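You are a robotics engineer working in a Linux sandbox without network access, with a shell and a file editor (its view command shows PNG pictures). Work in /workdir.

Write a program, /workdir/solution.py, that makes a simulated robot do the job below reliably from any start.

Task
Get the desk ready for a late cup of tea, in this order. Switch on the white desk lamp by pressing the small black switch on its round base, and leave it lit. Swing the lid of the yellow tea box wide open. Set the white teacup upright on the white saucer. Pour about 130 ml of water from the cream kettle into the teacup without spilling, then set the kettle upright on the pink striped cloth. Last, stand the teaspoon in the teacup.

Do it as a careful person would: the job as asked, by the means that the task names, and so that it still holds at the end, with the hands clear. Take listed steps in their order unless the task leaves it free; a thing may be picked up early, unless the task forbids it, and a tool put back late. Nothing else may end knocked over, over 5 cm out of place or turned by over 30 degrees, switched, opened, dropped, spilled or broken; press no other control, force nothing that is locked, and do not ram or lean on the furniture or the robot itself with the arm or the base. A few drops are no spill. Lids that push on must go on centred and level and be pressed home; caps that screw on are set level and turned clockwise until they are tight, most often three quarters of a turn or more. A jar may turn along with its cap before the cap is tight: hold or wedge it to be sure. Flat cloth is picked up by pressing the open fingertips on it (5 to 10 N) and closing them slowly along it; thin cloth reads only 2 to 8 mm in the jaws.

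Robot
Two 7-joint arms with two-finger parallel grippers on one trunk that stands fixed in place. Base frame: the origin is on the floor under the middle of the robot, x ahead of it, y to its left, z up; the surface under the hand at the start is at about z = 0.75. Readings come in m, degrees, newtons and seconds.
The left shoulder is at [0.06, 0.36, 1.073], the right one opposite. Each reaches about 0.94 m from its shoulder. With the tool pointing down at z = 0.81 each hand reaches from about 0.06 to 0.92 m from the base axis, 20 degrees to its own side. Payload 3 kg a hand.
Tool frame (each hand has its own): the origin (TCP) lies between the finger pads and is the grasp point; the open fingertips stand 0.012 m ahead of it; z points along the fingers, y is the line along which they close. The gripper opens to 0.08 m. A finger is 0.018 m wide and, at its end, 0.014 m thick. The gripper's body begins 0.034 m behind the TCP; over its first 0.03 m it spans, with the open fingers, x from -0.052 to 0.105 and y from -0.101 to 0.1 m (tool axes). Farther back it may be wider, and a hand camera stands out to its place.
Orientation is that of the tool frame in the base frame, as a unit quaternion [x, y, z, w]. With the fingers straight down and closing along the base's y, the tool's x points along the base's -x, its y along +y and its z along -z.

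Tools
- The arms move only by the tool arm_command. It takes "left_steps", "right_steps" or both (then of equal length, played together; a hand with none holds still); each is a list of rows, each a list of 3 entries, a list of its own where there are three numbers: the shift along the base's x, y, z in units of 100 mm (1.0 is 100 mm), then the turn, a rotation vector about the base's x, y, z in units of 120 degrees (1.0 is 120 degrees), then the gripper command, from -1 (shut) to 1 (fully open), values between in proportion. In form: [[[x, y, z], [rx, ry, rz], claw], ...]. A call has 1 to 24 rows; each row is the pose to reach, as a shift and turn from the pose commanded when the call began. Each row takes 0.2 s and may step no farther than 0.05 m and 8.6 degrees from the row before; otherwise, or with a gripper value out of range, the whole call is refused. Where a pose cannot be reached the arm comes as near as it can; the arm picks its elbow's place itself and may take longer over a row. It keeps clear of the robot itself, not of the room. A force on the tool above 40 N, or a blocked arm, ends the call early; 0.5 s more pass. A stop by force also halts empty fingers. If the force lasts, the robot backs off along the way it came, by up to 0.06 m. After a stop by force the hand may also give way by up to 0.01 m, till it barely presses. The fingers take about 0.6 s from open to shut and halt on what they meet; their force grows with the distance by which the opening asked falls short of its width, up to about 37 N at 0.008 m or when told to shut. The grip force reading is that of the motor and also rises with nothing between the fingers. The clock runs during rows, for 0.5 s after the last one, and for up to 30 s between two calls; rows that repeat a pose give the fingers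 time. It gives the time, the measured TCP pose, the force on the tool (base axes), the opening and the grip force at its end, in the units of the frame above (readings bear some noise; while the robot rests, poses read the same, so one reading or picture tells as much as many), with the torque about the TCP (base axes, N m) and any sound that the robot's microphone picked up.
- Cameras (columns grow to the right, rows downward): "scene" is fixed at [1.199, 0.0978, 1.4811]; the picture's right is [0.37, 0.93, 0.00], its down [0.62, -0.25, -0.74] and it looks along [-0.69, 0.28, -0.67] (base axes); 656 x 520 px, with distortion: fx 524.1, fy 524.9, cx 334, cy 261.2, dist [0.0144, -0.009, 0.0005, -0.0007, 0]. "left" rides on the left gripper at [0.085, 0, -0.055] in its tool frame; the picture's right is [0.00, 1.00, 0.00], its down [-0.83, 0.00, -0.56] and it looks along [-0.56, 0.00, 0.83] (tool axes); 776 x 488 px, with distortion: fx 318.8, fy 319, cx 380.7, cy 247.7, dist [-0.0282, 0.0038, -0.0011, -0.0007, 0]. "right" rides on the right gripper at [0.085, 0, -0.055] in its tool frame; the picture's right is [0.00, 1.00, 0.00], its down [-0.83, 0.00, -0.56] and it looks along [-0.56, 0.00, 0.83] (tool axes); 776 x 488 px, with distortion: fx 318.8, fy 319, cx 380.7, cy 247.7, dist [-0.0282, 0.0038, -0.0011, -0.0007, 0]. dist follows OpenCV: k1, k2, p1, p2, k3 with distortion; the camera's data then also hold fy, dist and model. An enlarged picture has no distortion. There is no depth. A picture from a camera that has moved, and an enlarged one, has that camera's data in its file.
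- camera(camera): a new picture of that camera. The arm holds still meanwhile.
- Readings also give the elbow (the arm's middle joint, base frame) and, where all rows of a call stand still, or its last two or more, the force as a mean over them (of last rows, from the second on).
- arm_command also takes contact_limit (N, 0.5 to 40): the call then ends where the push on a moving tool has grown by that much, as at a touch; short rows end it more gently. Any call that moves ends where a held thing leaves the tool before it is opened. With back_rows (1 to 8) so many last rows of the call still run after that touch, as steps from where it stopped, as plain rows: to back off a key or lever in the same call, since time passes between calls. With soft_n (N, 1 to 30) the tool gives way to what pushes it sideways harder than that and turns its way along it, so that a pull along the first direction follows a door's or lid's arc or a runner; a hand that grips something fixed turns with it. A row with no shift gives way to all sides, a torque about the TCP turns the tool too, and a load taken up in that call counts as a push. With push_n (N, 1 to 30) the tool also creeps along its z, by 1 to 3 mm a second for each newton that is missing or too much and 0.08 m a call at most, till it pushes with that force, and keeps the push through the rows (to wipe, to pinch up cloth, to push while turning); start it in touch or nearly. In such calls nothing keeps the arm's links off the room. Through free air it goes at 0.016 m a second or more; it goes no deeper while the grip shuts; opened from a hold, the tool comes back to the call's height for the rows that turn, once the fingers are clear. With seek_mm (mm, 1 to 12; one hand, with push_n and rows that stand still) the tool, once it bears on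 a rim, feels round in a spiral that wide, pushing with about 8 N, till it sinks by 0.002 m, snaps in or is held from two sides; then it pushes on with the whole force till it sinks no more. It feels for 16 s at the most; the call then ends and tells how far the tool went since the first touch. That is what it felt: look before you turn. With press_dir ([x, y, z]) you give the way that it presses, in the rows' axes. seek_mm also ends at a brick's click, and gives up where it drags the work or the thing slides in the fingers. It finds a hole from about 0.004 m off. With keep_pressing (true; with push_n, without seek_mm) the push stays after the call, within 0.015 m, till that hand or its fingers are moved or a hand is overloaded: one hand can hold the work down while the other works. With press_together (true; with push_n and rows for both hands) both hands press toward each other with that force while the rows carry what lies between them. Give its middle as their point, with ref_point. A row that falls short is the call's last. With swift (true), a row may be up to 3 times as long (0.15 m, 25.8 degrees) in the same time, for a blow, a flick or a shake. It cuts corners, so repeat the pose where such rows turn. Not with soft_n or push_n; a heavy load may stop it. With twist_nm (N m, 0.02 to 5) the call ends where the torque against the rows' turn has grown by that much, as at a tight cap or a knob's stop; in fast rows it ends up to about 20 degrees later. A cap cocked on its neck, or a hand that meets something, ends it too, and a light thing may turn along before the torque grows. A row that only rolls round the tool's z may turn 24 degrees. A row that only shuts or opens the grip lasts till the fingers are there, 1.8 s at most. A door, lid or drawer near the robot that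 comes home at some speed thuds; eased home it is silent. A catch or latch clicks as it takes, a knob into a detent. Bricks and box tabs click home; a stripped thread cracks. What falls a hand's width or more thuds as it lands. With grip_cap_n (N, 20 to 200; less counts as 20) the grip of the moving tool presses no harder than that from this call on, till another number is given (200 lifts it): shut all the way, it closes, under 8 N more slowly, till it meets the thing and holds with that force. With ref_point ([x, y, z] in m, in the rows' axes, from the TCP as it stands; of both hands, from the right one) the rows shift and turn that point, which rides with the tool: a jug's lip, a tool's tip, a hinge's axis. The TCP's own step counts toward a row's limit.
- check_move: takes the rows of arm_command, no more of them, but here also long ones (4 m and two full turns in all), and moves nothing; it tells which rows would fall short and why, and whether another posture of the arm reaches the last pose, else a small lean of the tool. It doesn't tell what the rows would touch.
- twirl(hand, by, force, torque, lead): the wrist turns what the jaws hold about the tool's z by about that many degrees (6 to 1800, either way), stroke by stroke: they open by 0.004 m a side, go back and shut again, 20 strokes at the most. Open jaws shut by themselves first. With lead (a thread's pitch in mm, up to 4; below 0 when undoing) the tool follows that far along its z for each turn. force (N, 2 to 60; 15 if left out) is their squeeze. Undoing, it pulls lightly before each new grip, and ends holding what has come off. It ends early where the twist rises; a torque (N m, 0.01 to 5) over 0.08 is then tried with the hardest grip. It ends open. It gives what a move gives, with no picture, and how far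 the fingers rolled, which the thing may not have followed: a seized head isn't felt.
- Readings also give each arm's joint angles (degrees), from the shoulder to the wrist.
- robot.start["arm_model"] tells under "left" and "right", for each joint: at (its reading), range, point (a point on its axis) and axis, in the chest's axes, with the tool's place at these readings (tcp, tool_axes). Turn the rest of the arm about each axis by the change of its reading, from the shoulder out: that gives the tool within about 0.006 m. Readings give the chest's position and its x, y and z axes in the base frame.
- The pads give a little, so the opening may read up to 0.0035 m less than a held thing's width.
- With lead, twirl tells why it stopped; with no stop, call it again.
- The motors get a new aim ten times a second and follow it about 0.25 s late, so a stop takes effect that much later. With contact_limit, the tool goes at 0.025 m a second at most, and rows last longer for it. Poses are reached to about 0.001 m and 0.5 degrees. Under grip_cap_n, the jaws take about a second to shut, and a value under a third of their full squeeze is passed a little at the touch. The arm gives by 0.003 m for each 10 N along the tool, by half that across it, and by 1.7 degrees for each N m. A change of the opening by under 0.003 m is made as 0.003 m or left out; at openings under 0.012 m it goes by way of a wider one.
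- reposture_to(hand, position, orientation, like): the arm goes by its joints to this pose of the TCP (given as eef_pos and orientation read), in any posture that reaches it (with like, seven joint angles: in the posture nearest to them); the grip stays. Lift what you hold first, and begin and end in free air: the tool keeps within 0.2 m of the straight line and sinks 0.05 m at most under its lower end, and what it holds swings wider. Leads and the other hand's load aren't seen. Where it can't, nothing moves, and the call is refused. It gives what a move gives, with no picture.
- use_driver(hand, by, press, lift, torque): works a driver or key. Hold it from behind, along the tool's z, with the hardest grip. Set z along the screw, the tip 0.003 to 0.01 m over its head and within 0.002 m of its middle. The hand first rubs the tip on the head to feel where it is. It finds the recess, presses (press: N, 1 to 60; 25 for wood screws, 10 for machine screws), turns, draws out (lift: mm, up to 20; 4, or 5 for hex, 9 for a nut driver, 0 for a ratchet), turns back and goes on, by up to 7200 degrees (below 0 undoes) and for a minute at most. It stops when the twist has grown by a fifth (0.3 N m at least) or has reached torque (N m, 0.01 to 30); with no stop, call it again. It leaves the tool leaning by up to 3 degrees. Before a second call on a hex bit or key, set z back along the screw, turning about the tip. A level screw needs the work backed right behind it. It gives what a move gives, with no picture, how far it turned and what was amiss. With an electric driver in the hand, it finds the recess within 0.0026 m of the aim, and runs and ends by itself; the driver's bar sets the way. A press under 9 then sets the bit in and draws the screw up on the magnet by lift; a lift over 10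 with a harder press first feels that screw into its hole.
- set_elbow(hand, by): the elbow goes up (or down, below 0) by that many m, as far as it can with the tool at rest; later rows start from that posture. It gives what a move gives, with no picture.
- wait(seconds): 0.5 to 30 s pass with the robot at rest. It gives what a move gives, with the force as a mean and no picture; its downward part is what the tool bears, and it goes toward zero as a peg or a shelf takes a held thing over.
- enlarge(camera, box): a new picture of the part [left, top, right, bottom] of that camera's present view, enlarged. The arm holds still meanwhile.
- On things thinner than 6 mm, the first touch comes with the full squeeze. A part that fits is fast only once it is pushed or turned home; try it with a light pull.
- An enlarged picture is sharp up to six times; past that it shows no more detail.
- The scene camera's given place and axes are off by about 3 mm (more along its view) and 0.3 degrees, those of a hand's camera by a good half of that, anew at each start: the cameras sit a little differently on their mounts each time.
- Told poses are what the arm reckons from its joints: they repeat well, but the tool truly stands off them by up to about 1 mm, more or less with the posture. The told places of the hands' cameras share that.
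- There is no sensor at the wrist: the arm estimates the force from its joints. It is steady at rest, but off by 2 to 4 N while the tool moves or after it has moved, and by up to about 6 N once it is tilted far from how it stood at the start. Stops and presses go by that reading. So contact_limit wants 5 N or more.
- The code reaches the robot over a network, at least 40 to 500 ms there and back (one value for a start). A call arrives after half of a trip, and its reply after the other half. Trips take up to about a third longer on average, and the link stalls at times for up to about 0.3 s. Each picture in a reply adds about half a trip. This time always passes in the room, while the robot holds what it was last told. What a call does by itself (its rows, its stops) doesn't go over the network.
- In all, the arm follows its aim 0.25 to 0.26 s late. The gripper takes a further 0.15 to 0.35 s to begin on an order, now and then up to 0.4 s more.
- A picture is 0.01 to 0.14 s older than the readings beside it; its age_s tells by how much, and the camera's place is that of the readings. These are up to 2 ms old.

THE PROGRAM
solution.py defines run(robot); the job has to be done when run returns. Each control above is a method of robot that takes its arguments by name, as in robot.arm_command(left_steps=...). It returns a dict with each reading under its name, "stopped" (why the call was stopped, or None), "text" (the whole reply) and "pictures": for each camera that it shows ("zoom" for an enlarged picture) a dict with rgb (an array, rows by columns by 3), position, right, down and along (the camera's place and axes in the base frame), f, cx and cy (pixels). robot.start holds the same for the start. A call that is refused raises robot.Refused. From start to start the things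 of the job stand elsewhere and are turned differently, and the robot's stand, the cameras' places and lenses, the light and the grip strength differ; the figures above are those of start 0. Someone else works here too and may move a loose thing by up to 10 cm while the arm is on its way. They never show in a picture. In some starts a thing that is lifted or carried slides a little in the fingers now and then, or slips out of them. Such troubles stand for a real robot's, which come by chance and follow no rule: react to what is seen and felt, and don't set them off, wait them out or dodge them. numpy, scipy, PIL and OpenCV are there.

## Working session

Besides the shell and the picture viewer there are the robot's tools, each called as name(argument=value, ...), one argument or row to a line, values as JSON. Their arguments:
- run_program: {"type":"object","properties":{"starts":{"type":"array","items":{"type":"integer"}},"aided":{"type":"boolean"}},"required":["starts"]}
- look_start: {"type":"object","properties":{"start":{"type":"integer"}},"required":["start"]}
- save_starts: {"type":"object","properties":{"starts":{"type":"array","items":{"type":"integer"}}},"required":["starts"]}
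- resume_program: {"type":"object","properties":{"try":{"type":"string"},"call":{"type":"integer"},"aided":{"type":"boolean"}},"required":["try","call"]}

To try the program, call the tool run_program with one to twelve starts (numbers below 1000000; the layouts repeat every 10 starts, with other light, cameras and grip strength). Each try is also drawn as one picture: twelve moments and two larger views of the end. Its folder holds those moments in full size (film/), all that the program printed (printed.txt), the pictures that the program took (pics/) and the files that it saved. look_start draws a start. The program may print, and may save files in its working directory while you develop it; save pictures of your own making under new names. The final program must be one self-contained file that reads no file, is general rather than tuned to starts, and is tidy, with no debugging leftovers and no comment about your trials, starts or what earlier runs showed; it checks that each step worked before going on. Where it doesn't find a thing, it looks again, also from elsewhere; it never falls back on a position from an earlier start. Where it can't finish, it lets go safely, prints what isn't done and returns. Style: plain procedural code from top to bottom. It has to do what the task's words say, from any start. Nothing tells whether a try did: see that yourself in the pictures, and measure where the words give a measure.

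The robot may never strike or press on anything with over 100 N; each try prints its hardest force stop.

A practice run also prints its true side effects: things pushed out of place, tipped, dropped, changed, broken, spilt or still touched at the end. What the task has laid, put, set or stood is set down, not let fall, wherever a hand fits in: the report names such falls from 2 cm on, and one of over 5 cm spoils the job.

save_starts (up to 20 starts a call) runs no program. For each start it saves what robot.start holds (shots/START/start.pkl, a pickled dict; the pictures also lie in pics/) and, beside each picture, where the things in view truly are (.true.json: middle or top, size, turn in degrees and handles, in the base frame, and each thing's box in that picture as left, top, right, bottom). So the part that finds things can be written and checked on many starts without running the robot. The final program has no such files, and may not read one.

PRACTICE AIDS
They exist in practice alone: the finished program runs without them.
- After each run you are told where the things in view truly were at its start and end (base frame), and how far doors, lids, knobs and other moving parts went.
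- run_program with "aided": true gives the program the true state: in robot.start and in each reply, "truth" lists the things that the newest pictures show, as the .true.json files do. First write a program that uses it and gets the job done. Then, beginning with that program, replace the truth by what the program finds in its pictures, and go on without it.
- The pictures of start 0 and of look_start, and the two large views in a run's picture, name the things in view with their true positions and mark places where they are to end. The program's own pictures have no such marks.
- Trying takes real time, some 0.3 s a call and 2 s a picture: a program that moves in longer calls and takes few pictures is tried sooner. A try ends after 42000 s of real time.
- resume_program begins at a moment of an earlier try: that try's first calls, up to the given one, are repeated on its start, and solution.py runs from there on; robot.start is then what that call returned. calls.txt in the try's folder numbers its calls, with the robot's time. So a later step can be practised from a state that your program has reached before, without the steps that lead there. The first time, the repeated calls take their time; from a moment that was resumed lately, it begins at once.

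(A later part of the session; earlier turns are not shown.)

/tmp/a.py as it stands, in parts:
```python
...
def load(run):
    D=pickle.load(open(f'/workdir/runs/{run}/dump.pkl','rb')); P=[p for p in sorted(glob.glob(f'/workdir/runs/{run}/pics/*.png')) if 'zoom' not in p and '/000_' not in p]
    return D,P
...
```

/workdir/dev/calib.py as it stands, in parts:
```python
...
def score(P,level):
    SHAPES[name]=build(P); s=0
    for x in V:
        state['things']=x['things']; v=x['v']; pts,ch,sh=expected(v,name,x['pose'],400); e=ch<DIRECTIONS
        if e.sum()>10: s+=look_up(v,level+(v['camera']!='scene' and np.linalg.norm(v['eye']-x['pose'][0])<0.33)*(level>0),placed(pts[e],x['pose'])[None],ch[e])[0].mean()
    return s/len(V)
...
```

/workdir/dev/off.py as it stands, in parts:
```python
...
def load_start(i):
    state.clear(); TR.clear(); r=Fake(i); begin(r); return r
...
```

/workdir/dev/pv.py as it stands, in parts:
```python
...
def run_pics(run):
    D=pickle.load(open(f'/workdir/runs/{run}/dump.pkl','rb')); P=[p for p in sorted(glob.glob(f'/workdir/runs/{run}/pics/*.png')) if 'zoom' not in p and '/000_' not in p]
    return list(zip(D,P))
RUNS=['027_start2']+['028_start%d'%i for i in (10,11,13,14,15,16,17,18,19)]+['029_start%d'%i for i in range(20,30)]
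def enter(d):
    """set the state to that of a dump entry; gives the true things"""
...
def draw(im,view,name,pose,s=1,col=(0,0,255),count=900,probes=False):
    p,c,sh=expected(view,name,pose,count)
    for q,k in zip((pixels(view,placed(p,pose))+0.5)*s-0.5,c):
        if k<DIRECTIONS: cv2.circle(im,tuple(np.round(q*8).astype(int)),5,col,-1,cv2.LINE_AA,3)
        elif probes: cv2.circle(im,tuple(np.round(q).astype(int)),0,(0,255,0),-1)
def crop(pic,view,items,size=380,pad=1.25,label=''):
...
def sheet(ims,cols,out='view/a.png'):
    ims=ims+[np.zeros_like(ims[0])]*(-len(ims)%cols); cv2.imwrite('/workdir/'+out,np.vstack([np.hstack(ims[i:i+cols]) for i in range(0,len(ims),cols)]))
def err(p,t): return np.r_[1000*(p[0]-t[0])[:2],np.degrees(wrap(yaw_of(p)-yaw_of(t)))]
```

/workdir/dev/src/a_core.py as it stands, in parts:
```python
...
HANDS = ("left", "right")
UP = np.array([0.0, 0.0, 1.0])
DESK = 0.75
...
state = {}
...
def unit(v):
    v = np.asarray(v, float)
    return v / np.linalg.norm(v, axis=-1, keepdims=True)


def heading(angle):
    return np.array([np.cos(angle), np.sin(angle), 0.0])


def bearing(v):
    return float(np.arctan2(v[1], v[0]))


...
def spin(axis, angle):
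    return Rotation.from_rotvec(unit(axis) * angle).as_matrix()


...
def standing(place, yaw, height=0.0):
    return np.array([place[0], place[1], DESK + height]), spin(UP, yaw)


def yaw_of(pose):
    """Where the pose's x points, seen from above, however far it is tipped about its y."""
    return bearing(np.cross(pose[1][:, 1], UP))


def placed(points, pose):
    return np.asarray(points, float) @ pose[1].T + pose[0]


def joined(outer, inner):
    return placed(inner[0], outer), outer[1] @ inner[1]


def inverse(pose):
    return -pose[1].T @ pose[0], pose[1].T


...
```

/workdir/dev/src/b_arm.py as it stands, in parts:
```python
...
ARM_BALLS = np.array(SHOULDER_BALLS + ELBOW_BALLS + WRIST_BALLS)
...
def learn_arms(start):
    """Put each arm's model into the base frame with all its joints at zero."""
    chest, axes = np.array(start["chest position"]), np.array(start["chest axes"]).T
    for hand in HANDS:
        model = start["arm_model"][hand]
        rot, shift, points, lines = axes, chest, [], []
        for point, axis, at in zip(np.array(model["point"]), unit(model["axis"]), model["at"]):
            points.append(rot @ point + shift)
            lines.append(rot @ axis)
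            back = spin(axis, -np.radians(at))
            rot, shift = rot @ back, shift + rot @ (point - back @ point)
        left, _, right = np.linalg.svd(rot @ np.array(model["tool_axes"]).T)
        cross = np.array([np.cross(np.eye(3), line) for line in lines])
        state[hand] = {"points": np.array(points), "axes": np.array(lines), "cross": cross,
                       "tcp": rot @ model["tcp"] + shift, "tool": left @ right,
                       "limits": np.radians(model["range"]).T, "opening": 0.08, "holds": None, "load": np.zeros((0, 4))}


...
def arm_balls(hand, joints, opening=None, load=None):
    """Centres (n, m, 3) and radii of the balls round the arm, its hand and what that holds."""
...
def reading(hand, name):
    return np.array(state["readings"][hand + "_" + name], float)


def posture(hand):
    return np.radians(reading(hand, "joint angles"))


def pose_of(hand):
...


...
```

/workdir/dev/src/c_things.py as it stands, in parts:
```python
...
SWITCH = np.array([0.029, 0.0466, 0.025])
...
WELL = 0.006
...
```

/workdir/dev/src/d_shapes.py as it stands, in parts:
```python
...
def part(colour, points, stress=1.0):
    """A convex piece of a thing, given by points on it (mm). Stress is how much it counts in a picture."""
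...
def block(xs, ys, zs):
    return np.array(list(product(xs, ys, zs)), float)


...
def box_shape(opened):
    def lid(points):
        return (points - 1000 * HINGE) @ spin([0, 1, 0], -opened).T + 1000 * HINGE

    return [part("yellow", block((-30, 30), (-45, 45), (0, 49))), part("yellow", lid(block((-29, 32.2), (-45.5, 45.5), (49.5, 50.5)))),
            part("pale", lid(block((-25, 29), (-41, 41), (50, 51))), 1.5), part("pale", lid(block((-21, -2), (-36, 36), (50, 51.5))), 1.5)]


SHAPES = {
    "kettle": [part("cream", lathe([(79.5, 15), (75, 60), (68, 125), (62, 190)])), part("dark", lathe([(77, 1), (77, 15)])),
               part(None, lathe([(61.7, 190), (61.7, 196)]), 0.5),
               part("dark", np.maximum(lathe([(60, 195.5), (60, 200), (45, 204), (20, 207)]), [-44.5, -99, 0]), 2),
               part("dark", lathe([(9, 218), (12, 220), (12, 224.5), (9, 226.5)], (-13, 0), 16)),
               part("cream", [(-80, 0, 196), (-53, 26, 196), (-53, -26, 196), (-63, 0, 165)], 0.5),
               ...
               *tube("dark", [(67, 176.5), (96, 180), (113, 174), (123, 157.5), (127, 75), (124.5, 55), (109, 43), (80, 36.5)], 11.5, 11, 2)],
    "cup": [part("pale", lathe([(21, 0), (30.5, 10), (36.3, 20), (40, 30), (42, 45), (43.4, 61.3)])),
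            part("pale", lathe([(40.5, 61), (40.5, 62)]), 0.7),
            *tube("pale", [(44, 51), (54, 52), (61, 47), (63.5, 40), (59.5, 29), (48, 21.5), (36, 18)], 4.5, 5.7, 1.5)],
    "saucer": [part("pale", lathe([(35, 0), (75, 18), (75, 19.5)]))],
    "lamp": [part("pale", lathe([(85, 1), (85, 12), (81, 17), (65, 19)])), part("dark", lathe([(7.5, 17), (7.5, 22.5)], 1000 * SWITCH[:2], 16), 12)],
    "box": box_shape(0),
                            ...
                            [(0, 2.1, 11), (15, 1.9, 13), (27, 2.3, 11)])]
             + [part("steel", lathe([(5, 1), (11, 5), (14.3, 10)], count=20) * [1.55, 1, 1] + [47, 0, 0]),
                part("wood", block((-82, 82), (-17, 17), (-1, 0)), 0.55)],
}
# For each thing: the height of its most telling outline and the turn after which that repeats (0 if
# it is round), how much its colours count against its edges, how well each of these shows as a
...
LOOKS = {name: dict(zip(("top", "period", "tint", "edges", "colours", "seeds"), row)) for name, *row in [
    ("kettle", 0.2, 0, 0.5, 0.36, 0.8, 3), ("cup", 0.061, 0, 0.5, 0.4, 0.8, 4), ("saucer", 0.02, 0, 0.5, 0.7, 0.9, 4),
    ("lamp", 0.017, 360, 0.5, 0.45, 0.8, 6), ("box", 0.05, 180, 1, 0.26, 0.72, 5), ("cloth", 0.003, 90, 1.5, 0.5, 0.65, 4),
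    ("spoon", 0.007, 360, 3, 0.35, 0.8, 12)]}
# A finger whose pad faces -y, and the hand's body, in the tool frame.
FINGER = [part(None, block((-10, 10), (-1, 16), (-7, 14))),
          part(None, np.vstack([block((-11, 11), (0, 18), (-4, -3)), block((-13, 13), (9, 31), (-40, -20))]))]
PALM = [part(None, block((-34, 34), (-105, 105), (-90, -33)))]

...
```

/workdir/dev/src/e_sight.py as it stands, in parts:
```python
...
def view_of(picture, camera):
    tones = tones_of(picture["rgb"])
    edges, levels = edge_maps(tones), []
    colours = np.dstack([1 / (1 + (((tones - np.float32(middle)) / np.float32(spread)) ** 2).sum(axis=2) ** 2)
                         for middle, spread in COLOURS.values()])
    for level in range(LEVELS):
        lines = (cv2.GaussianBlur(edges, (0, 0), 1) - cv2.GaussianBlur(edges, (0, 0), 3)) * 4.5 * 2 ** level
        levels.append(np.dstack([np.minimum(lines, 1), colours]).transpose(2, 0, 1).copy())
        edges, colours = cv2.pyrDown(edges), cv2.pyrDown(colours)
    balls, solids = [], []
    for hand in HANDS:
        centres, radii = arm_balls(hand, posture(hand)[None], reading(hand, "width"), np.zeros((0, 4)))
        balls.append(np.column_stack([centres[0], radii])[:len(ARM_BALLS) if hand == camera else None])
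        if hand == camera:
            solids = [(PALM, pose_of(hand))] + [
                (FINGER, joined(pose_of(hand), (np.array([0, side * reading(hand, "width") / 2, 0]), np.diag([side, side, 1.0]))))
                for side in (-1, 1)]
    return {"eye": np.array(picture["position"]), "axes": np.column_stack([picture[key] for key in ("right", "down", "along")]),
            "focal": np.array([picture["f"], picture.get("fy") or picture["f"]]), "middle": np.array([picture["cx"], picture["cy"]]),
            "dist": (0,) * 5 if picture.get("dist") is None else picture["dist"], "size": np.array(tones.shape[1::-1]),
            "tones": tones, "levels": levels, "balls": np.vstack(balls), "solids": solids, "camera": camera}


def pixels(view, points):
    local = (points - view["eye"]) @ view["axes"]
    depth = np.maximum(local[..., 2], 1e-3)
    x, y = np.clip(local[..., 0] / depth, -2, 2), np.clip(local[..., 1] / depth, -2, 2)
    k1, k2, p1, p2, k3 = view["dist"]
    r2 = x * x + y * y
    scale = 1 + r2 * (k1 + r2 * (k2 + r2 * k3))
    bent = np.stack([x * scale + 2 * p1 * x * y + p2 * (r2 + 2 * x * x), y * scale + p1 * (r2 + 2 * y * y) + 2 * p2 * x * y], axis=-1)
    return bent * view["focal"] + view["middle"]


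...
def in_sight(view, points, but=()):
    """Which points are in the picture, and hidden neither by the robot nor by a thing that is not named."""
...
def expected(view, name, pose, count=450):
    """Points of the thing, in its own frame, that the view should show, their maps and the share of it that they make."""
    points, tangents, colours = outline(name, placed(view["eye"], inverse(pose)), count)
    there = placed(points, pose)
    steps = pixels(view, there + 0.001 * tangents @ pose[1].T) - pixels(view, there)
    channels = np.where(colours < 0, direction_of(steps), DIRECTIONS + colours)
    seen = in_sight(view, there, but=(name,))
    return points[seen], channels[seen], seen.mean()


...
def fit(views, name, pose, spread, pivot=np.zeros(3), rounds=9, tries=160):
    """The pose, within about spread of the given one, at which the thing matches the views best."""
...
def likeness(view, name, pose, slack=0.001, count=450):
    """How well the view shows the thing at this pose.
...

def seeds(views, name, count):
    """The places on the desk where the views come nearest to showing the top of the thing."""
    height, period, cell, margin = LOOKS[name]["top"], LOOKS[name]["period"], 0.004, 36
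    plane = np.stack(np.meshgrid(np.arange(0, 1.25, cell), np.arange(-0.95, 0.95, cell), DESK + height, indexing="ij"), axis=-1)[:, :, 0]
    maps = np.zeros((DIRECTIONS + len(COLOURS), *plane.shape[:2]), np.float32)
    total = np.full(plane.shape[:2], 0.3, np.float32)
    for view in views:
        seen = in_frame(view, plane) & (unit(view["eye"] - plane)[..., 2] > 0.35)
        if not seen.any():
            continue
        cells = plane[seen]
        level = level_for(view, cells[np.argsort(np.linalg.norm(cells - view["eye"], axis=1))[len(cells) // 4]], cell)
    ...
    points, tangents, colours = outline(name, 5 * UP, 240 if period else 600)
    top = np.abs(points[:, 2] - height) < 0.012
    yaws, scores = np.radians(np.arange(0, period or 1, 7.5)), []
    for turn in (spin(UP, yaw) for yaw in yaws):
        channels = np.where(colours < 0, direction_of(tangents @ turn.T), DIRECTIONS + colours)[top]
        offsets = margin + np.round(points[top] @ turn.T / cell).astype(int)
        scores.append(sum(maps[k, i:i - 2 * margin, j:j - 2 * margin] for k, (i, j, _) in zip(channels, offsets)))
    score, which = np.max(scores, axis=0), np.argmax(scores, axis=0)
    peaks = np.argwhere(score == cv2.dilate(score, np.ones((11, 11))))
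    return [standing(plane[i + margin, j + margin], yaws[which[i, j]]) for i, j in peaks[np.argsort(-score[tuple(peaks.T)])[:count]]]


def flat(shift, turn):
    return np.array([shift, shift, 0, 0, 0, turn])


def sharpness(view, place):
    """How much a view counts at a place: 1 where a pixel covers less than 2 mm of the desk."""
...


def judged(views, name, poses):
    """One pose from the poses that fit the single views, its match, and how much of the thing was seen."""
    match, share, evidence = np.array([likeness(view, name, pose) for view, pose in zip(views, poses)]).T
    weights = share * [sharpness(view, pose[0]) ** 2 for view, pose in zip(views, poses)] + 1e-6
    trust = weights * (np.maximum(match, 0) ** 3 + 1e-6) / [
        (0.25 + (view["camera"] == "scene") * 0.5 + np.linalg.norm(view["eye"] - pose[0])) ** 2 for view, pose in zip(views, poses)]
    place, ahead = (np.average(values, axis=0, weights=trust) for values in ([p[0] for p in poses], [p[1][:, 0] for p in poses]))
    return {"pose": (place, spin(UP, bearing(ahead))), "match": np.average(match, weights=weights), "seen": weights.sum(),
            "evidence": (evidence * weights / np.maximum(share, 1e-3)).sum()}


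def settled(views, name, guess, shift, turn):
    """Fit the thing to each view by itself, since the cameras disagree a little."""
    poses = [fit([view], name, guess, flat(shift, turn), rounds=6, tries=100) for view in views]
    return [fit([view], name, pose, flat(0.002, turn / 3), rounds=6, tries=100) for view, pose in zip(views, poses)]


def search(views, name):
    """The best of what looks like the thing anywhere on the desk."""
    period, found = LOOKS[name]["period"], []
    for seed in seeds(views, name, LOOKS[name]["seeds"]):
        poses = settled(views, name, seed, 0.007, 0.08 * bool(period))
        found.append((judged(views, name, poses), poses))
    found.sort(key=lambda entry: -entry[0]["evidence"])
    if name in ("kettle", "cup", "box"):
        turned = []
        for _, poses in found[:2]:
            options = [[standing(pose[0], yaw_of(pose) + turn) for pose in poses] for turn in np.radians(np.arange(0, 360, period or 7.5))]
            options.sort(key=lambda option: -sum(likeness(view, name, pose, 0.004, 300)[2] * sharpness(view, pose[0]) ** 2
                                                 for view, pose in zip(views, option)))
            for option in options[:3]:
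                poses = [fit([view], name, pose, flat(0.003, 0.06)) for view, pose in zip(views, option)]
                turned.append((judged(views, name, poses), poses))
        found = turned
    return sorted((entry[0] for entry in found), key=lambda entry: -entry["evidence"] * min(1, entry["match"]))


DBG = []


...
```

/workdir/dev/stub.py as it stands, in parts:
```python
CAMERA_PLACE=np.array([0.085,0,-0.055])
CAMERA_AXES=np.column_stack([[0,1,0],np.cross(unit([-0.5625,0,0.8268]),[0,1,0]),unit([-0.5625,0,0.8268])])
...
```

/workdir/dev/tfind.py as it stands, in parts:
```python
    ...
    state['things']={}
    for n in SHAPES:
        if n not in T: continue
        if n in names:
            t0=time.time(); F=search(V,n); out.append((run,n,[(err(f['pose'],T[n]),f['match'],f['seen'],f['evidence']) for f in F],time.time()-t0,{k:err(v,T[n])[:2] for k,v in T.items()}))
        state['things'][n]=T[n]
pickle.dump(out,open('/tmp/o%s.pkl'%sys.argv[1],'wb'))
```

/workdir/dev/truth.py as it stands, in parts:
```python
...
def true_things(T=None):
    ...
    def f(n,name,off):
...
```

View /workdir/view/a.png

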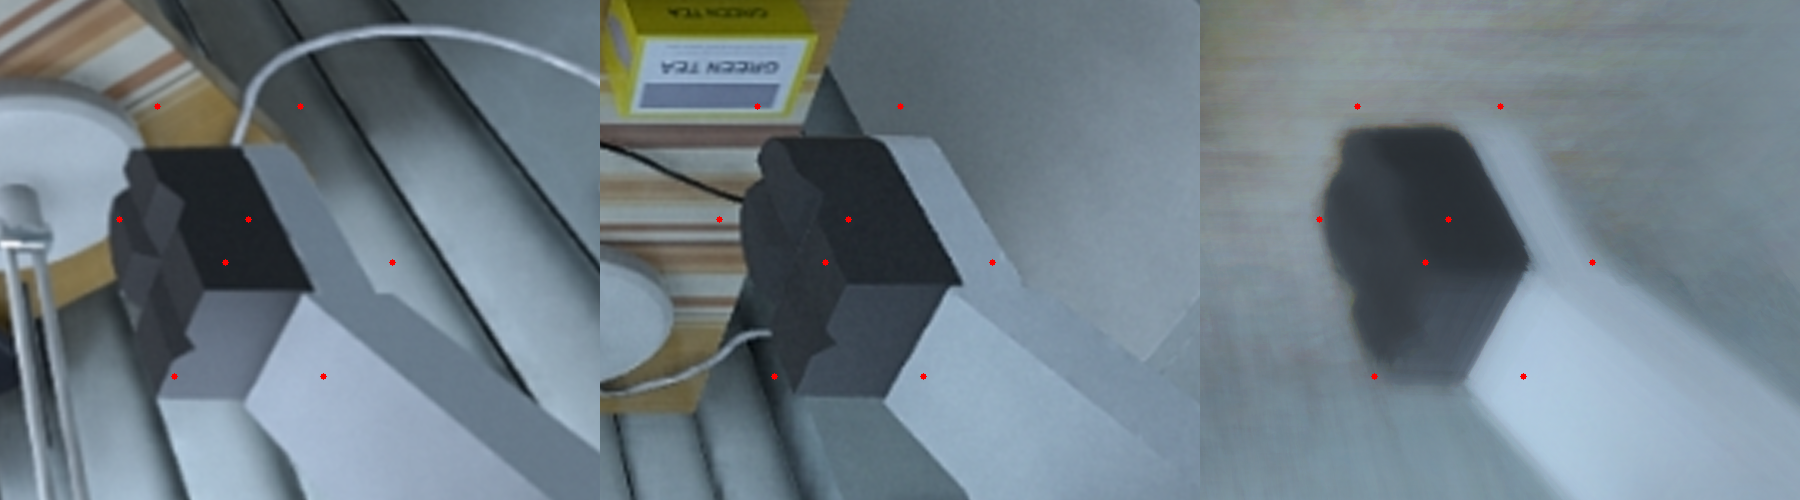

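```bash
cd /workdir && cat > /tmp/t.py <<'E'
exec(open('/workdir/dev/pv.py').read())
C=np.array([0.085,0,-0.055])
def back(u,w,axis,val):
    d=CAMERA_AXES@[(u-1200)/1000+0.25,w/1000+0.15,1]; return (C+d*(val-C[axis])/d[axis])*1000
print(back(1462,128,0,0.0088),back(1530,265,0,0.0088),back(1345,128,0,0.0088),back(1420,265,0,0.0088)); z=back(1530,265,0,0.0088)[2]/1000
print(back(1468,383,2,z),back(1380,383,2,z))
E
python3 /tmp/t.py
```

```text
[ 8.8   49.239  9.474] [ 8.8   48.802 -5.074] [ 8.8   37.987  9.474] [ 8.8   39.546 -5.074]
[-10.04   49.075  -5.074] [-10.04   40.738  -5.074]
```

```bash
cd /workdir && python3 - <<'E'
p='dev/src/d_shapes.py'; s=open(p).read()
s=s.replace('''count=20) * [1.55, 1, 1] + [47, 0, 0]),
                part("wood", block((-82, 82), (-17, 17), (-1, 0)), 0.55)],
''','''count=20) * [1.55, 1, 1] + [47, 0, 0]),
                part("wood", block((-82, 82), (-17, 17), (-1, 0)), 0.55)],
    "pads": [part("dark", block((-9.4, 9), (side * 39.5, side * 49), (-5, 9.4))) for side in (-1, 1)],
''').replace('''("spoon", 0.007, 360, 3, 0.35, 0.8, 12)]}''','''("spoon", 0.007, 360, 3, 0.35, 0.8, 12), ("pads", 0, 0, 0.4, 0.3, 0.7, 0)]}''').replace("1000 * SWITCH[:2], 16), 12)","1000 * SWITCH[:2], 16), 8)")
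open(p,'w').write(s)
p='dev/src/e_sight.py'; s=open(p).read()
s=s.replace('''    return {"eye": np.array(picture["position"]), "axes"''','''    eye = np.array(picture["position"]) + (0 if camera == "scene" else pose_of(camera)[1] @ state[camera]["mount"])
    return {"eye": eye, "axes"''')
s=s.replace('''DBG = []
''','''def learn_mount(view):
    """Tell from where its own open fingers appear how far a hand's camera sits from its given place."""
    hand = view["camera"]
    bare = dict(view, solids=[], balls=np.zeros((1, 4)))
    fits = [fit([bare], "pads", pose_of(hand), np.r_[np.full(3, 0.0022), np.zeros(3)], rounds=12) for _ in range(3)]
    pads = max(fits, key=lambda pose: likeness(bare, "pads", pose, 0)[0])
    DBG.append(likeness(bare, "pads", pads, 0))
    if likeness(bare, "pads", pads, 0)[0] > 0.0:
        state[hand]["mount"] = state[hand]["mount"] - placed(pads[0], inverse(pose_of(hand)))


DBG = []
''')
open(p,'w').write(s)
p='dev/src/b_arm.py'; s=open(p).read()
s=s.replace('''"opening": 0.08, "holds": None, "load": np.zeros((0, 4))}''','''"mount": np.zeros(3),
                       "opening": 0.08, "holds": None, "load": np.zeros((0, 4))}''')
open(p,'w').write(s)
E
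sed -i 's/for n in SHAPES:/for n in list(SHAPES)[:7]:/' dev/tfind.py
cat > /tmp/t.py <<'E'
exec(open('/workdir/dev/pv.py').read())
from collections import defaultdict
M=[];D=[];Q=[];E=defaultdict(list)
for run in RUNS:
    r=load_start(int(run.split('start')[1])); m0={}; state['things']={}
    for h in HANDS: learn_mount(view_of(r.start['pictures'][h],h)); m0[h]=state[h]['mount'].copy(); Q.append(DBG[-1][0]); state[h]['mount']*=0
    L=run_pics(run)
    for d,p in L[1:3]:
        enter(d); h=d['cam']; learn_mount(view_of(load(p),h)); D.append(state[h]['mount']-m0[h]); M.append(m0[h]); Q.append(DBG[-1][0])
    for n in ('lamp','box','cup','kettle','spoon'):
        for d,p in [x for x in L if x[0]['tag']=='close '+n][:1]:
            T=enter(d); h=d['cam']; e=[]
            for m in (0*m0[h],m0[h]):
                state[h]['mount']=m; v=view_of(load(p),h); f=fit([v],n,T[n],np.array([.004,.004,.001,0,0,.04]),rounds=12)
                e.append(np.r_[1000*(placed({'kettle':[.125,0,0],'lamp':SWITCH}.get(n,[0,0,0]),joined(inverse(T[n]),f))-{'kettle':[.125,0,0],'lamp':SWITCH}.get(n,[0,0,0])),likeness(v,n,f)[0]])
            E[n].append(e)
print('mount mean',1000*np.mean(M,axis=0),'sd',1000*np.std(M,axis=0),'repeat',1000*np.percentile(np.abs(D),[50,90,100],axis=0),'Q',np.percentile(Q,[0,5,50]))
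for n,e in E.items(): e=np.array(e); print(n,len(e),'raw',e[:,0].mean(0).round(1),e[:,0].std(0).round(1),'calibrated',e[:,1].mean(0).round(1),e[:,1].std(0).round(1),'min match',e[:,1,3].min().round(2))
E
python3 /tmp/t.py
```

```text
mount mean [-0.258  0.294 -0.321] sd [1.548 1.487 1.832] repeat [[0.544 0.451 0.307]
 [1.258 1.011 0.605]
 [1.523 1.275 1.047]] Q [0.212 0.231 0.256]
lamp 20 raw [-0.6 -0.4  0.6  1.4] [1.2 1.7 1.7 0.2] calibrated [-0.5  0.1  0.8  1.5] [1.6 1.5 0.8 0.1] min match 1.31
box 20 raw [-0.7  0.1  0.9  1.2] [1.9 1.9 2.1 0.4] calibrated [-0.5 -0.1  2.1  1.4] [1.7 1.9 0.7 0.3] min match 0.87
cup 20 raw [0.9 0.2 1.5 1.1] [2.1 1.8 1.8 0.3] calibrated [0.8 0.1 2.1 1.1] [1.8 0.9 0.6 0.2] min match 0.42
kettle 18 raw [-2.   0.1 -0.4  0.8] [1.9 2.  1.  0.1] calibrated [-1.6  0.1 -0.8  0.8] [1.3 1.7 0.7 0.1] min match 0.58
spoon 17 raw [-0.6 -0.2  0.1  1.1] [1.5 1.8 0.5 0.1] calibrated [-0.6 -0.4  0.2  1.2] [1.3 0.8 0.4 0.1] min match 0.98/workdir/dev/src/e_sight.py:150: RuntimeWarning: divide by zero encountered in log2
  return int(np.clip(np.round(np.log2(distance * view["focal"][0] / reach)), 0, LEVELS - 1))
```

```bash
cd /workdir && python3 - <<'E'
p='dev/src/d_shapes.py'; s=open(p).read()
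s=s.replace('''    "pads": [part("dark", block((-9.4, 9), (side * 39.5, side * 49), (-5, 9.4))) for side in (-1, 1)],
''','''    "pads": [part(colour, block((-9.4, 9), (side * inner, side * outer), (-5, 9.4)))
             for side in (-1, 1) for colour, inner, outer in (("dark", 40, 49),)],
''')
open(p,'w').write(s)
E
cat > /tmp/t.py <<'E'
exec(open('/workdir/dev/pv.py').read())
ims=[]
for i in (0,3,5,8):
    r=load_start(i); state['things']={}; h='right'; pic=r.start['pictures'][h]; learn_mount(view_of(pic,h)); v=dict(view_of(pic,h),solids=[],balls=np.zeros((1,4)))
    print(DBG[-2:],state[h]['mount']*1000)
    for k in (0,1):
        im=pic['rgb'][:,:,::-1].copy() if k==0 else np.uint8(np.dstack([np.clip(v['levels'][0][:12].max(0),0,1)]*3)*255)
        im=cv2.resize(im,None,fx=4,fy=4,interpolation=cv2.INTER_CUBIC); draw(im,v,'pads',pose_of(h),4,probes=True); ims.append(im[1250:1700,1950:2420])
sheet(ims,4)
E
python3 /tmp/t.py 2>&1 | grep -v Warn
```

```text
  return int(np.clip(np.round(np.log2(distance * view["focal"][0] / reach)), 0, LEVELS - 1))
[array([1.138, 1.   , 0.214]), (np.float32(0.34142452), np.float32(0.7438021))] [ 0.034  0.788 -1.384]
[array([1.318, 1.   , 0.286]), (np.float32(0.39551818), np.float32(0.8611526))] [-1.051 -0.853  1.782]
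[array([1.047, 1.   , 0.209]), (np.float32(0.3141769), np.float32(0.79749835))] [ 2.834  0.881 -3.273]
[array([1.209, 1.   , 0.236]), (np.float32(0.36257765), np.float32(0.76917))] [ 2.285 -1.54  -1.324]
```

View /workdir/view/a.png

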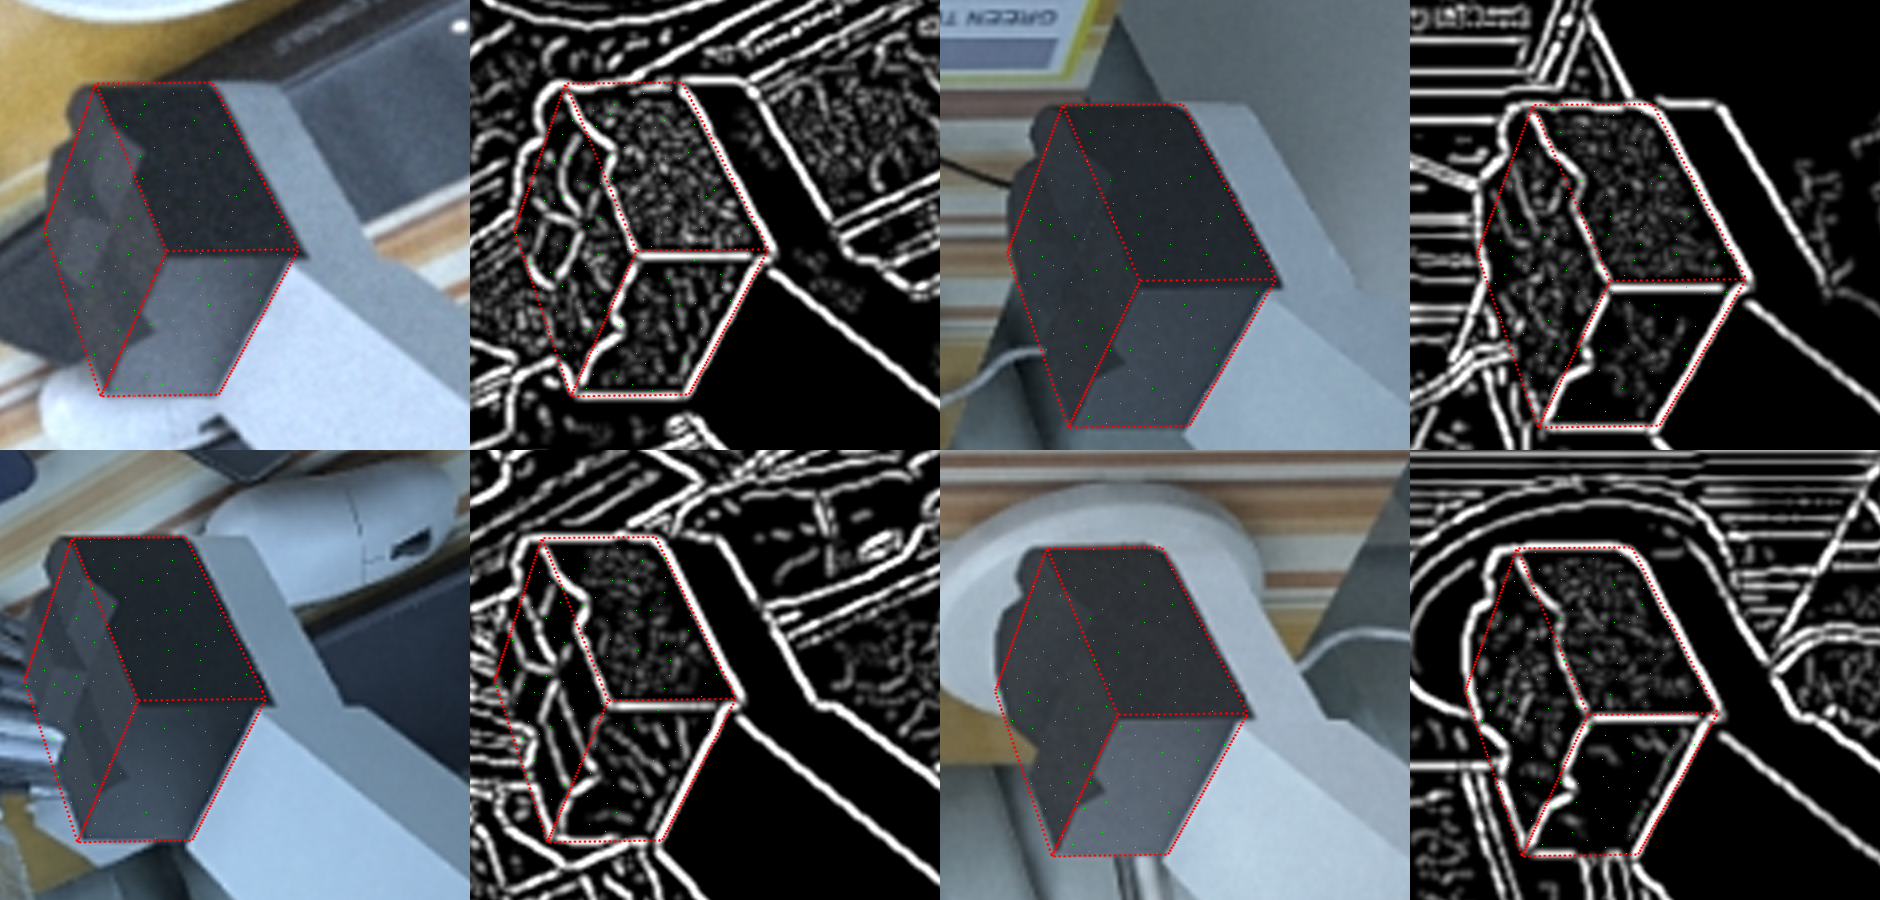

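```bash
cd /workdir && python3 - <<'E'
p='dev/src/d_shapes.py'; s=open(p).read()
s=s.replace('''    "pads": [part(colour, block((-9.4, 9), (side * inner, side * outer), (-5, 9.4)))
             for side in (-1, 1) for colour, inner, outer in (("dark", 40, 49),)],
''','''    "pads": [part("dark", block((-9.2, 9), (side * 40, side * 48.9), (-5.3, 9.4))) for side in (-1, 1)],
''')
s=s.replace('''PALM = [''','''CAMERA_PLACE = np.array([0.085, 0, -0.055])
CAMERA_AXES = np.column_stack([[0, 1, 0], unit([-0.8265, 0, -0.563]), unit([-0.563, 0, 0.8265])])
PALM = [''')
open(p,'w').write(s)
p='dev/src/e_sight.py'; s=open(p).read()
a=s.index("    balls, solids = [], []"); b=s.index("def pixels(")
s=s[:a]+'''    view = {"eye": np.array(picture["position"]), "axes": np.column_stack([picture[key] for key in ("right", "down", "along")]),
            "focal": np.array([picture["f"], picture.get("fy") or picture["f"]]), "middle": np.array([picture["cx"], picture["cy"]]),
            "dist": (0,) * 5 if picture.get("dist") is None else picture["dist"], "size": np.array(tones.shape[1::-1]),
            "camera": camera, "tones": tones, "levels": levels, "balls": np.zeros((0, 4)), "solids": []}
    for hand in HANDS:
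        width = reading(hand, "width")
        centres, radii = arm_balls(hand, posture(hand)[None], width, np.zeros((0, 4)))
        view["balls"] = np.vstack([view["balls"], np.column_stack([centres[0], radii])[:len(ARM_BALLS) if hand == camera else None]])
        if hand == camera:
            view["tool"] = tool = joined((view["eye"], view["axes"]), inverse((CAMERA_PLACE, CAMERA_AXES)))
            view["eye"] = placed(CAMERA_PLACE + state[hand]["mount"], tool)
            view["solids"] = [(PALM, tool)] + [(FINGER, joined(tool, (np.array([0, side * width / 2, 0]), np.diag([side, side, 1.0]))))
                                               for side in (-1, 1)]
    return view


'''+s[b:]
s=s.replace('"pads", pose_of(hand), np.r_','"pads", view["tool"], np.r_').replace("placed(pads[0], inverse(pose_of(hand)))",'placed(pads[0], inverse(view["tool"]))').replace("pose, 0)[0]","pose, 1e-4)[0]").replace("pads, 0))","pads, 1e-4))").replace("pads, 0)[0] > 0.0","pads, 1e-4)[0] > 0.6")
open(p,'w').write(s)
E
sed -i '/^CAMERA_PLACE/d;/^CAMERA_AXES/d' dev/stub.py
cat > /tmp/t.py <<'E'
exec(open('/workdir/dev/pv.py').read())
from collections import defaultdict
M=[];D=[];Q=[];E=defaultdict(list)
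for run in RUNS:
    r=load_start(int(run.split('start')[1])); m0={}; state['things']={}
    for h in HANDS: learn_mount(view_of(r.start['pictures'][h],h)); m0[h]=state[h]['mount'].copy(); Q.append(DBG[-2][0]); state[h]['mount']*=0
    L=run_pics(run)
    for d,p in L[1:3]:
        enter(d); h=d['cam']; learn_mount(view_of(load(p),h)); D.append(state[h]['mount']-m0[h]); M.append(m0[h]); Q.append(DBG[-2][0])
    for n in ('lamp','box','cup','kettle','spoon'):
        for d,p in [x for x in L if x[0]['tag']=='close '+n][:1]:
            T=enter(d); h=d['cam']; e=[]
            for m in (0*m0[h],m0[h]):
                state[h]['mount']=m; v=view_of(load(p),h); f=fit([v],n,T[n],np.array([.004,.004,.001,0,0,.04]),rounds=12)
                e.append(np.r_[1000*(placed({'kettle':[.125,0,0],'lamp':SWITCH}.get(n,[0,0,0]),joined(inverse(T[n]),f))-{'kettle':[.125,0,0],'lamp':SWITCH}.get(n,[0,0,0])),likeness(v,n,f)[0]])
            E[n].append(e)
print('mount mean',1000*np.mean(M,axis=0),'sd',1000*np.std(M,axis=0),'repeat',1000*np.percentile(np.abs(D),[50,90,100],axis=0),'Q',np.percentile(Q,[0,5,50]))
for n,e in E.items(): e=np.array(e); print(n,len(e),'raw',e[:,0].mean(0).round(1),e[:,0].std(0).round(1),'calibrated',e[:,1].mean(0).round(1),e[:,1].std(0).round(1),'min match',e[:,1,3].min().round(2))
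E
python3 /tmp/t.py
```

```text
mount mean [-0.081  0.271 -0.3  ] sd [1.409 1.249 1.698] repeat [[0.045 0.032 0.031]
 [0.195 0.062 0.113]
 [0.318 0.112 0.131]] Q [0.861 0.97  1.122]
lamp 20 raw [-0.6 -0.4  0.6  1.4] [1.2 1.7 1.7 0.2] calibrated [-0.6 -0.3  0.8  1.5] [1.4 1.3 0.7 0.1] min match 1.31
box 20 raw [-0.7  0.1  0.9  1.2] [1.9 1.9 2.1 0.4] calibrated [-0.5 -0.1  2.4  1.4] [1.2 1.3 0.4 0.3] min match 0.86
cup 20 raw [0.9 0.2 1.5 1.1] [2.1 1.8 1.8 0.3] calibrated [1.1 0.2 1.9 1.1] [1.5 1.  0.6 0.2] min match 0.43
kettle 18 raw [-2.   0.1 -0.3  0.8] [1.9 2.  1.  0.1] calibrated [-1.7  0.  -0.6  0.8] [1.3 1.7 0.6 0.1] min match 0.58
spoon 17 raw [-0.5 -0.1  0.1  1.1] [1.6 1.8 0.5 0.1] calibrated [-0.6 -0.4  0.1  1.2] [1.2 1.  0.3 0.1] min match 0.98
```

```bash
cd /workdir
python3 - <<'E'
p='dev/src/d_shapes.py'; s=open(p).read()
s=s.replace('''            part("pale", lid(block((-25, 29)''','''            part(None, block((-28.5, 28.5), (-43.5, 43.5), (48, 49.5)), 0.5),
            part("pale", lid(block((-25, 29)''')
s=s.replace('''# For each thing: the height''','''SHAPES["raised spoon"] = SHAPES["spoon"][:-1]
# For each thing: the height''').replace('''("pads", 0, 0, 0.4, 0.3, 0.7, 0)]}''','''
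    ("raised spoon", 0, 0, 0.7, 0.35, 0.7, 0), ("pads", 0, 0, 0.4, 0.3, 0.7, 0)]}''').replace("12), \n","12),\n")
s=s.replace("(42, 45), (43.4, 61.3)","(42, 45), (43.4, 61.8)").replace("[(40.5, 61), (40.5, 62)]","[(40.5, 61.5), (40.5, 62.5)]")
open(p,'w').write(s)
p='dev/src/e_sight.py'; s=open(p).read()
s=s.replace("return np.array([shift, shift, 0, 0, 0, turn])","return np.array([shift, shift, 0.001, 0, 0, turn])")
s=s.replace('''    return {"pose": (place, spin(UP, bearing(ahead))), "match"''','''    return {"pose": standing(place, bearing(ahead), guess_height), "match"''') if False else s
a=s.index("def settled("); b=s.index("def learn_mount(")
s=s[:a]+'''def settled(views, name, guess, shift, turn):
    """Fit the thing to each view by itself, since the cameras disagree a little."""
    poses = [fit([view], name, guess, flat(shift, turn), rounds=6, tries=120) for view in views]
    return judged(views, name, [fit([view], name, pose, flat(0.002, turn / 3), rounds=7, tries=100) for view, pose in zip(views, poses)])


def turned_best(views, name, sighting):
    """Sightings for the likeliest ways that the thing may be turned where it stands."""
    options = [[(pose[0], spin(UP, turn) @ pose[1]) for pose in sighting["poses"]]
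               for turn in np.radians(np.arange(0, 360, LOOKS[name]["period"] or 7.5))]
    options.sort(key=lambda option: -sum(likeness(view, name, pose, 0.004, 300)[2] * sharpness(view, pose[0]) ** 2
                                         for view, pose in zip(views, option)))
    return [judged(views, name, [fit([view], name, pose, flat(0.003, 0.06)) for view, pose in zip(views, option)]) for option in options[:3]]


def strongest(sightings):
    return sorted(sightings, key=lambda sighting: -sighting["evidence"] * np.clip(sighting["match"], 0, 1))


def search(views, name, allowed, height=0.0):
    """What looks most like the thing, best first, among the places that are allowed."""
    found = strongest([settled(views, name, seed, 0.007, 0.08 * bool(LOOKS[name]["period"])) for seed in seeds(views, name, allowed, height)])
    if name in ("kettle", "cup", "box"):
        found = strongest([turned for sighting in found[:2] for turned in turned_best(views, name, sighting)])
    return found


'''+s[b:]
s=s.replace('''    return {"pose": (place, spin(UP, bearing(ahead))), "match"''','''    return {"pose": standing(place, bearing(ahead)), "poses": poses, "match"''')
s=s.replace('''def seeds(views, name, count):''','''def seeds(views, name, allowed, foot):''').replace("DESK + height, indexing","DESK + foot + height, indexing")
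a=s.index("    peaks = np.argwhere("); b=s.index("def flat(")
s=s[:a]+'''    places = plane[margin:-margin, margin:-margin]
    peaks = (score == cv2.dilate(score, np.ones((11, 11)))) & (score > 0) & allowed(places)
    order = np.argsort(-score[peaks])[:LOOKS[name]["seeds"]]
    return [standing(place, yaw, foot) for place, yaw in zip(places[peaks][order], yaws[which[peaks]][order])]


'''+s[b:]
s=s.replace("seen = in_sight(view, there, but=(name,))","seen = in_sight(view, there, but=name.split())")
open(p,'w').write(s)
p='dev/tfind.py'; s=open(p).read(); s=s.replace("F=search(V,n)","F=search(V,n,lambda p:p[...,0]>0)"); open(p,'w').write(s)
E
cat > dev/src/f_look.py <<'E'


# ---------------------------------------------------------------- looking

def look(camera):
    return view_of(state["robot"].camera(camera=camera)["pictures"][camera], camera)


def within(place, distance):
    return lambda places: np.linalg.norm((places - place)[..., :2], axis=-1) < distance


def keep(name, pose):
    """Note where a thing stands. A cup in the saucer and a kettle on the cloth stand a little higher."""
    under, height = {"cup": ("saucer", WELL), "kettle": ("cloth", 0.003)}.get(name, (None, 0))
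    on_it = under in state["things"] and within(pose[0], 0.03)(state["things"][under][0])
    state["things"][name] = standing(pose[0], yaw_of(pose), height * on_it)


def close_sighting(view, name):
    """The thing as a hand's camera shows it, at or near the place where it was thought to be."""
    thought = state["things"][name]
    found = strongest([settled([view], name, thought, shift, turn) for shift, turn in ((0.002, 0.02), (0.006, 0.07), (0.012, 0.12))])
    if name == "cup":
        found = strongest(found + turned_best([view], name, found[0]))
    if found[0]["match"] < 0.75:
        found = strongest(found + search([view], name, within(thought[0], 0.13), thought[0][2] - DESK))
    return found[0]


def look_closely(name, hand):
    """Place a thing exactly, by the camera of a hand that is near it. Tells whether it was there."""
    sighting = close_sighting(look(hand), name)
    if sighting["match"] > 0.5 and sighting["seen"] > 0.2:
        keep(name, sighting["pose"])
        return True
    return False
E
cat > dev/tclose.py <<'E'
exec(open('/workdir/dev/pv.py').read())
out=[]; rng=np.random.default_rng(int(sys.argv[1])); names=sys.argv[2].split(',')
for run in RUNS[int(sys.argv[1])::2]:
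    r=load_start(int(run.split('start')[1])); state['things']={}
    for h in HANDS: learn_mount(view_of(r.start['pictures'][h],h))
    for d,p in run_pics(run):
        n=d['tag'][6:]
        if not d['tag'].startswith('close') or n not in names: continue
        T=enter(d); v=view_of(load(p),d['cam']); g={'kettle':[.125,0,0],'lamp':SWITCH,'spoon':[-.024,0,0]}.get(n,[0,0,0])
        if d['truth'].get({'cup':'teacup'}.get(n,''),{}).get('tilt',0)>5: continue
        res=[]
        for dist,turn in ((0.009,0.1),(rng.uniform(0.03,0.1),0.2)):
            state['things'][n]=standing(T[n][0]+dist*heading(rng.uniform(0,7)),yaw_of(T[n])+rng.uniform(-turn,turn)*(0.4 if n in('kettle','lamp') else 1),T[n][0][2]-DESK)
            t0=time.time(); f=close_sighting(v,n)
            res.append((np.hypot(*(placed(g,f['pose'])-placed(g,T[n]))[:2])*1000,err(f['pose'],T[n])[2]*(n!='saucer'),f['match'],f['seen'],time.time()-t0))
        out.append((p.split('runs/')[1].replace('/pics',''),n,np.array(res)))
pickle.dump(out,open('/tmp/o%s.pkl'%sys.argv[1],'wb'))
E
cat > dev/tclose.sh <<'E'
cd /workdir; export OMP_NUM_THREADS=1; python3 dev/tclose.py 0 "$@" & python3 dev/tclose.py 1 "$@"; wait
python3 - <<'X'
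import pickle,numpy as np
np.set_printoptions(precision=2,suppress=True,linewidth=200)
O=pickle.load(open('/tmp/o0.pkl','rb'))+pickle.load(open('/tmp/o1.pkl','rb'))
for n in dict.fromkeys(o[1] for o in O):
    A=[o for o in O if o[1]==n]
    for k in (0,1):
        R=np.array([o[2][k] for o in A]); ok=(R[:,0]<6)&(abs(R[:,1])<10); acc=(R[:,2]>0.5)&(R[:,3]>0.2)
        print(n,('near','moved')[k],'ok %d/%d'%((ok&acc).sum(),len(R)),'wrong accepted',(acc&~ok).sum(),'err',np.percentile(R[ok,0],[50,90]).round(1),'match',np.percentile(R[ok,2],[0,5,50]),'seen %.2f t %.1f'%(R[ok,3].min(),R[:,4].mean()))
        for o,a,g in list(filter(lambda x:(x[1]!=x[2]) if k else not (x[1] and x[2]),zip(A,acc,ok)))[:7]: print('      ',o[0][4:-4],o[2][k][:4])
X
E
time bash dev/tclose.sh lamp,box,cup,saucer,kettle,spoon
```

```text
lamp near ok 20/20 wrong accepted 0 err [1.2 3.5] match [1.31 1.31 1.48] seen 0.96 t 0.2
lamp moved ok 20/20 wrong accepted 0 err [1.3 3.6] match [1.31 1.32 1.47] seen 0.96 t 0.7
box near ok 20/20 wrong accepted 0 err [1.6 2.5] match [0.86 0.97 1.51] seen 1.00 t 0.1
box moved ok 19/20 wrong accepted 1 err [1.5 2.5] match [0.86 0.96 1.51] seen 1.00 t 0.4
       start17/032_left [   4.57 -179.8     1.19    1.  ]
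cup near ok 34/65 wrong accepted 16 err [2.  2.8] match [0.52 0.65 1.13] seen 0.13 t 0.5
       start2/137_right [  32.1  -111.82    0.29    0.55]
       start11/183_right [ 2.31 -2.4   0.65  0.13]
       start16/074_right [ 0.67 68.49  1.1   1.  ]
       start16/141_right [8.99 3.54 0.   0.  ]
       start18/138_right [ 27.17 -16.34   0.23   0.48]
       start20/054_left [ 1.67 12.63  0.77  1.  ]
       start20/074_left [  1.7  169.88   1.02   1.  ]
cup moved ok 27/65 wrong accepted 21 err [2.1 2.9] match [0.37 0.56 1.15] seen 0.86 t 0.9
       start14/070_right [ 0.69 54.98  1.05  1.  ]
       start16/074_right [ 0.67 72.88  1.05  1.  ]
       start20/054_left [ 1.71 94.07  0.76  0.99]
       start20/057_left [ 1.87 72.2   0.64  0.87]
       start20/074_left [  1.74 170.03   1.03   1.  ]
       start26/054_right [ 1.41 11.31  1.09  1.  ]
       start26/057_right [  0.85 -37.44   0.81   0.87]
saucer near ok 40/40 wrong accepted 0 err [1.  2.4] match [0.67 0.87 1.  ] seen 0.51 t 0.1
saucer moved ok 40/40 wrong accepted 0 err [1.  2.4] match [0.69 0.85 0.98] seen 0.52 t 0.3
kettle near ok 71/71 wrong accepted 0 err [2.  3.2] match [0.6  0.69 0.86] seen 0.58 t 0.2
kettle moved ok 35/71 wrong accepted 0 err [2.3 3.7] match [0.3  0.51 0.81] seen 0.65 t 0.5
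       start18/116_right [ 1.9  -7.06  0.3   0.8 ]
       start19/085_right [ 3.51 -6.27  0.39  0.7 ]
spoon near ok 40/40 wrong accepted 0 err [1.2 3.1] match [0.75 0.82 1.14] seen 0.47 t 0.2
spoon moved ok 36/40 wrong accepted 4 err [1.2 3.2] match [0.65 0.79 1.12] seen 0.52 t 0.7
       start22/229_right [20.78 -0.42  0.85  0.66]
       start23/195_right [22.2   0.66  0.89  0.42]
       start23/208_right [31.01  3.02  0.97  0.49]
       start27/205_right [14.58  0.13  0.79  0.86]/workdir/dev/src/e_sight.py:145: RuntimeWarning: Mean of empty slice.
  return points[seen], channels[seen], seen.mean()
numpy/_core/_methods.py:144: RuntimeWarning: invalid value encountered in scalar divide
  ret = ret.dtype.type(ret / rcount)

real	2m28.051s
user	4m45.242s
sys	0m1.910s
```

```bash
cd /workdir
cat > /tmp/t.py <<'E'
exec(open('/workdir/dev/pv.py').read())
ims=[]
for f in ('028_start16/pics/074_right','029_start20/pics/054_left','029_start20/pics/057_left','029_start20/pics/074_left','029_start26/pics/057_right','028_start11/pics/183_right','029_start23/pics/208_right','029_start22/pics/229_right'):
    run=f.split('/')[0]; r=load_start(int(run.split('start')[1])); state['things']={}
    for h in HANDS: learn_mount(view_of(r.start['pictures'][h],h))
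    d,p=[x for x in run_pics(run) if f in x[1]][0]; T=enter(d); pic=load(p); v=view_of(pic,d['cam']); n=d['tag'][6:]
    ims.append(crop(pic,v,[(n,T[n])],400,1.3,f[4:]))
sheet(ims,4)
# who gets moved by the mover
for run in RUNS:
    load_start(int(run.split('start')[1])); last=None; lastd=None
    for d,p in run_pics(run):
        T=true_things(d['truth']); held={d['arms'][h]['holds'] for h in HANDS}|({lastd['arms'][h]['holds'] for h in HANDS} if lastd else set())
        if last:
            for n in T:
                if n in last and n not in held and np.linalg.norm((T[n][0]-last[n][0])[:2])>0.02 and not (d['tag']==lastd['tag']=='close kettle'): print(run,n,err(T[n],last[n]).round(),lastd['tag'],'->',d['tag'])
        last,lastd=T,d
E
python3 /tmp/t.py
```

```text
028_start17 cup [-77.   4.   0.] close cup -> home
029_start23 spoon [ 12. -70.   0.] close spoon -> close spoon
029_start25 cup [-49.  27.  -2.] home -> close cup
029_start28 saucer [ 41. -63.  33.] survey saucer right -> load cup
029_start28 saucer [  8. -82. -30.] survey saucer right -> load cup
```

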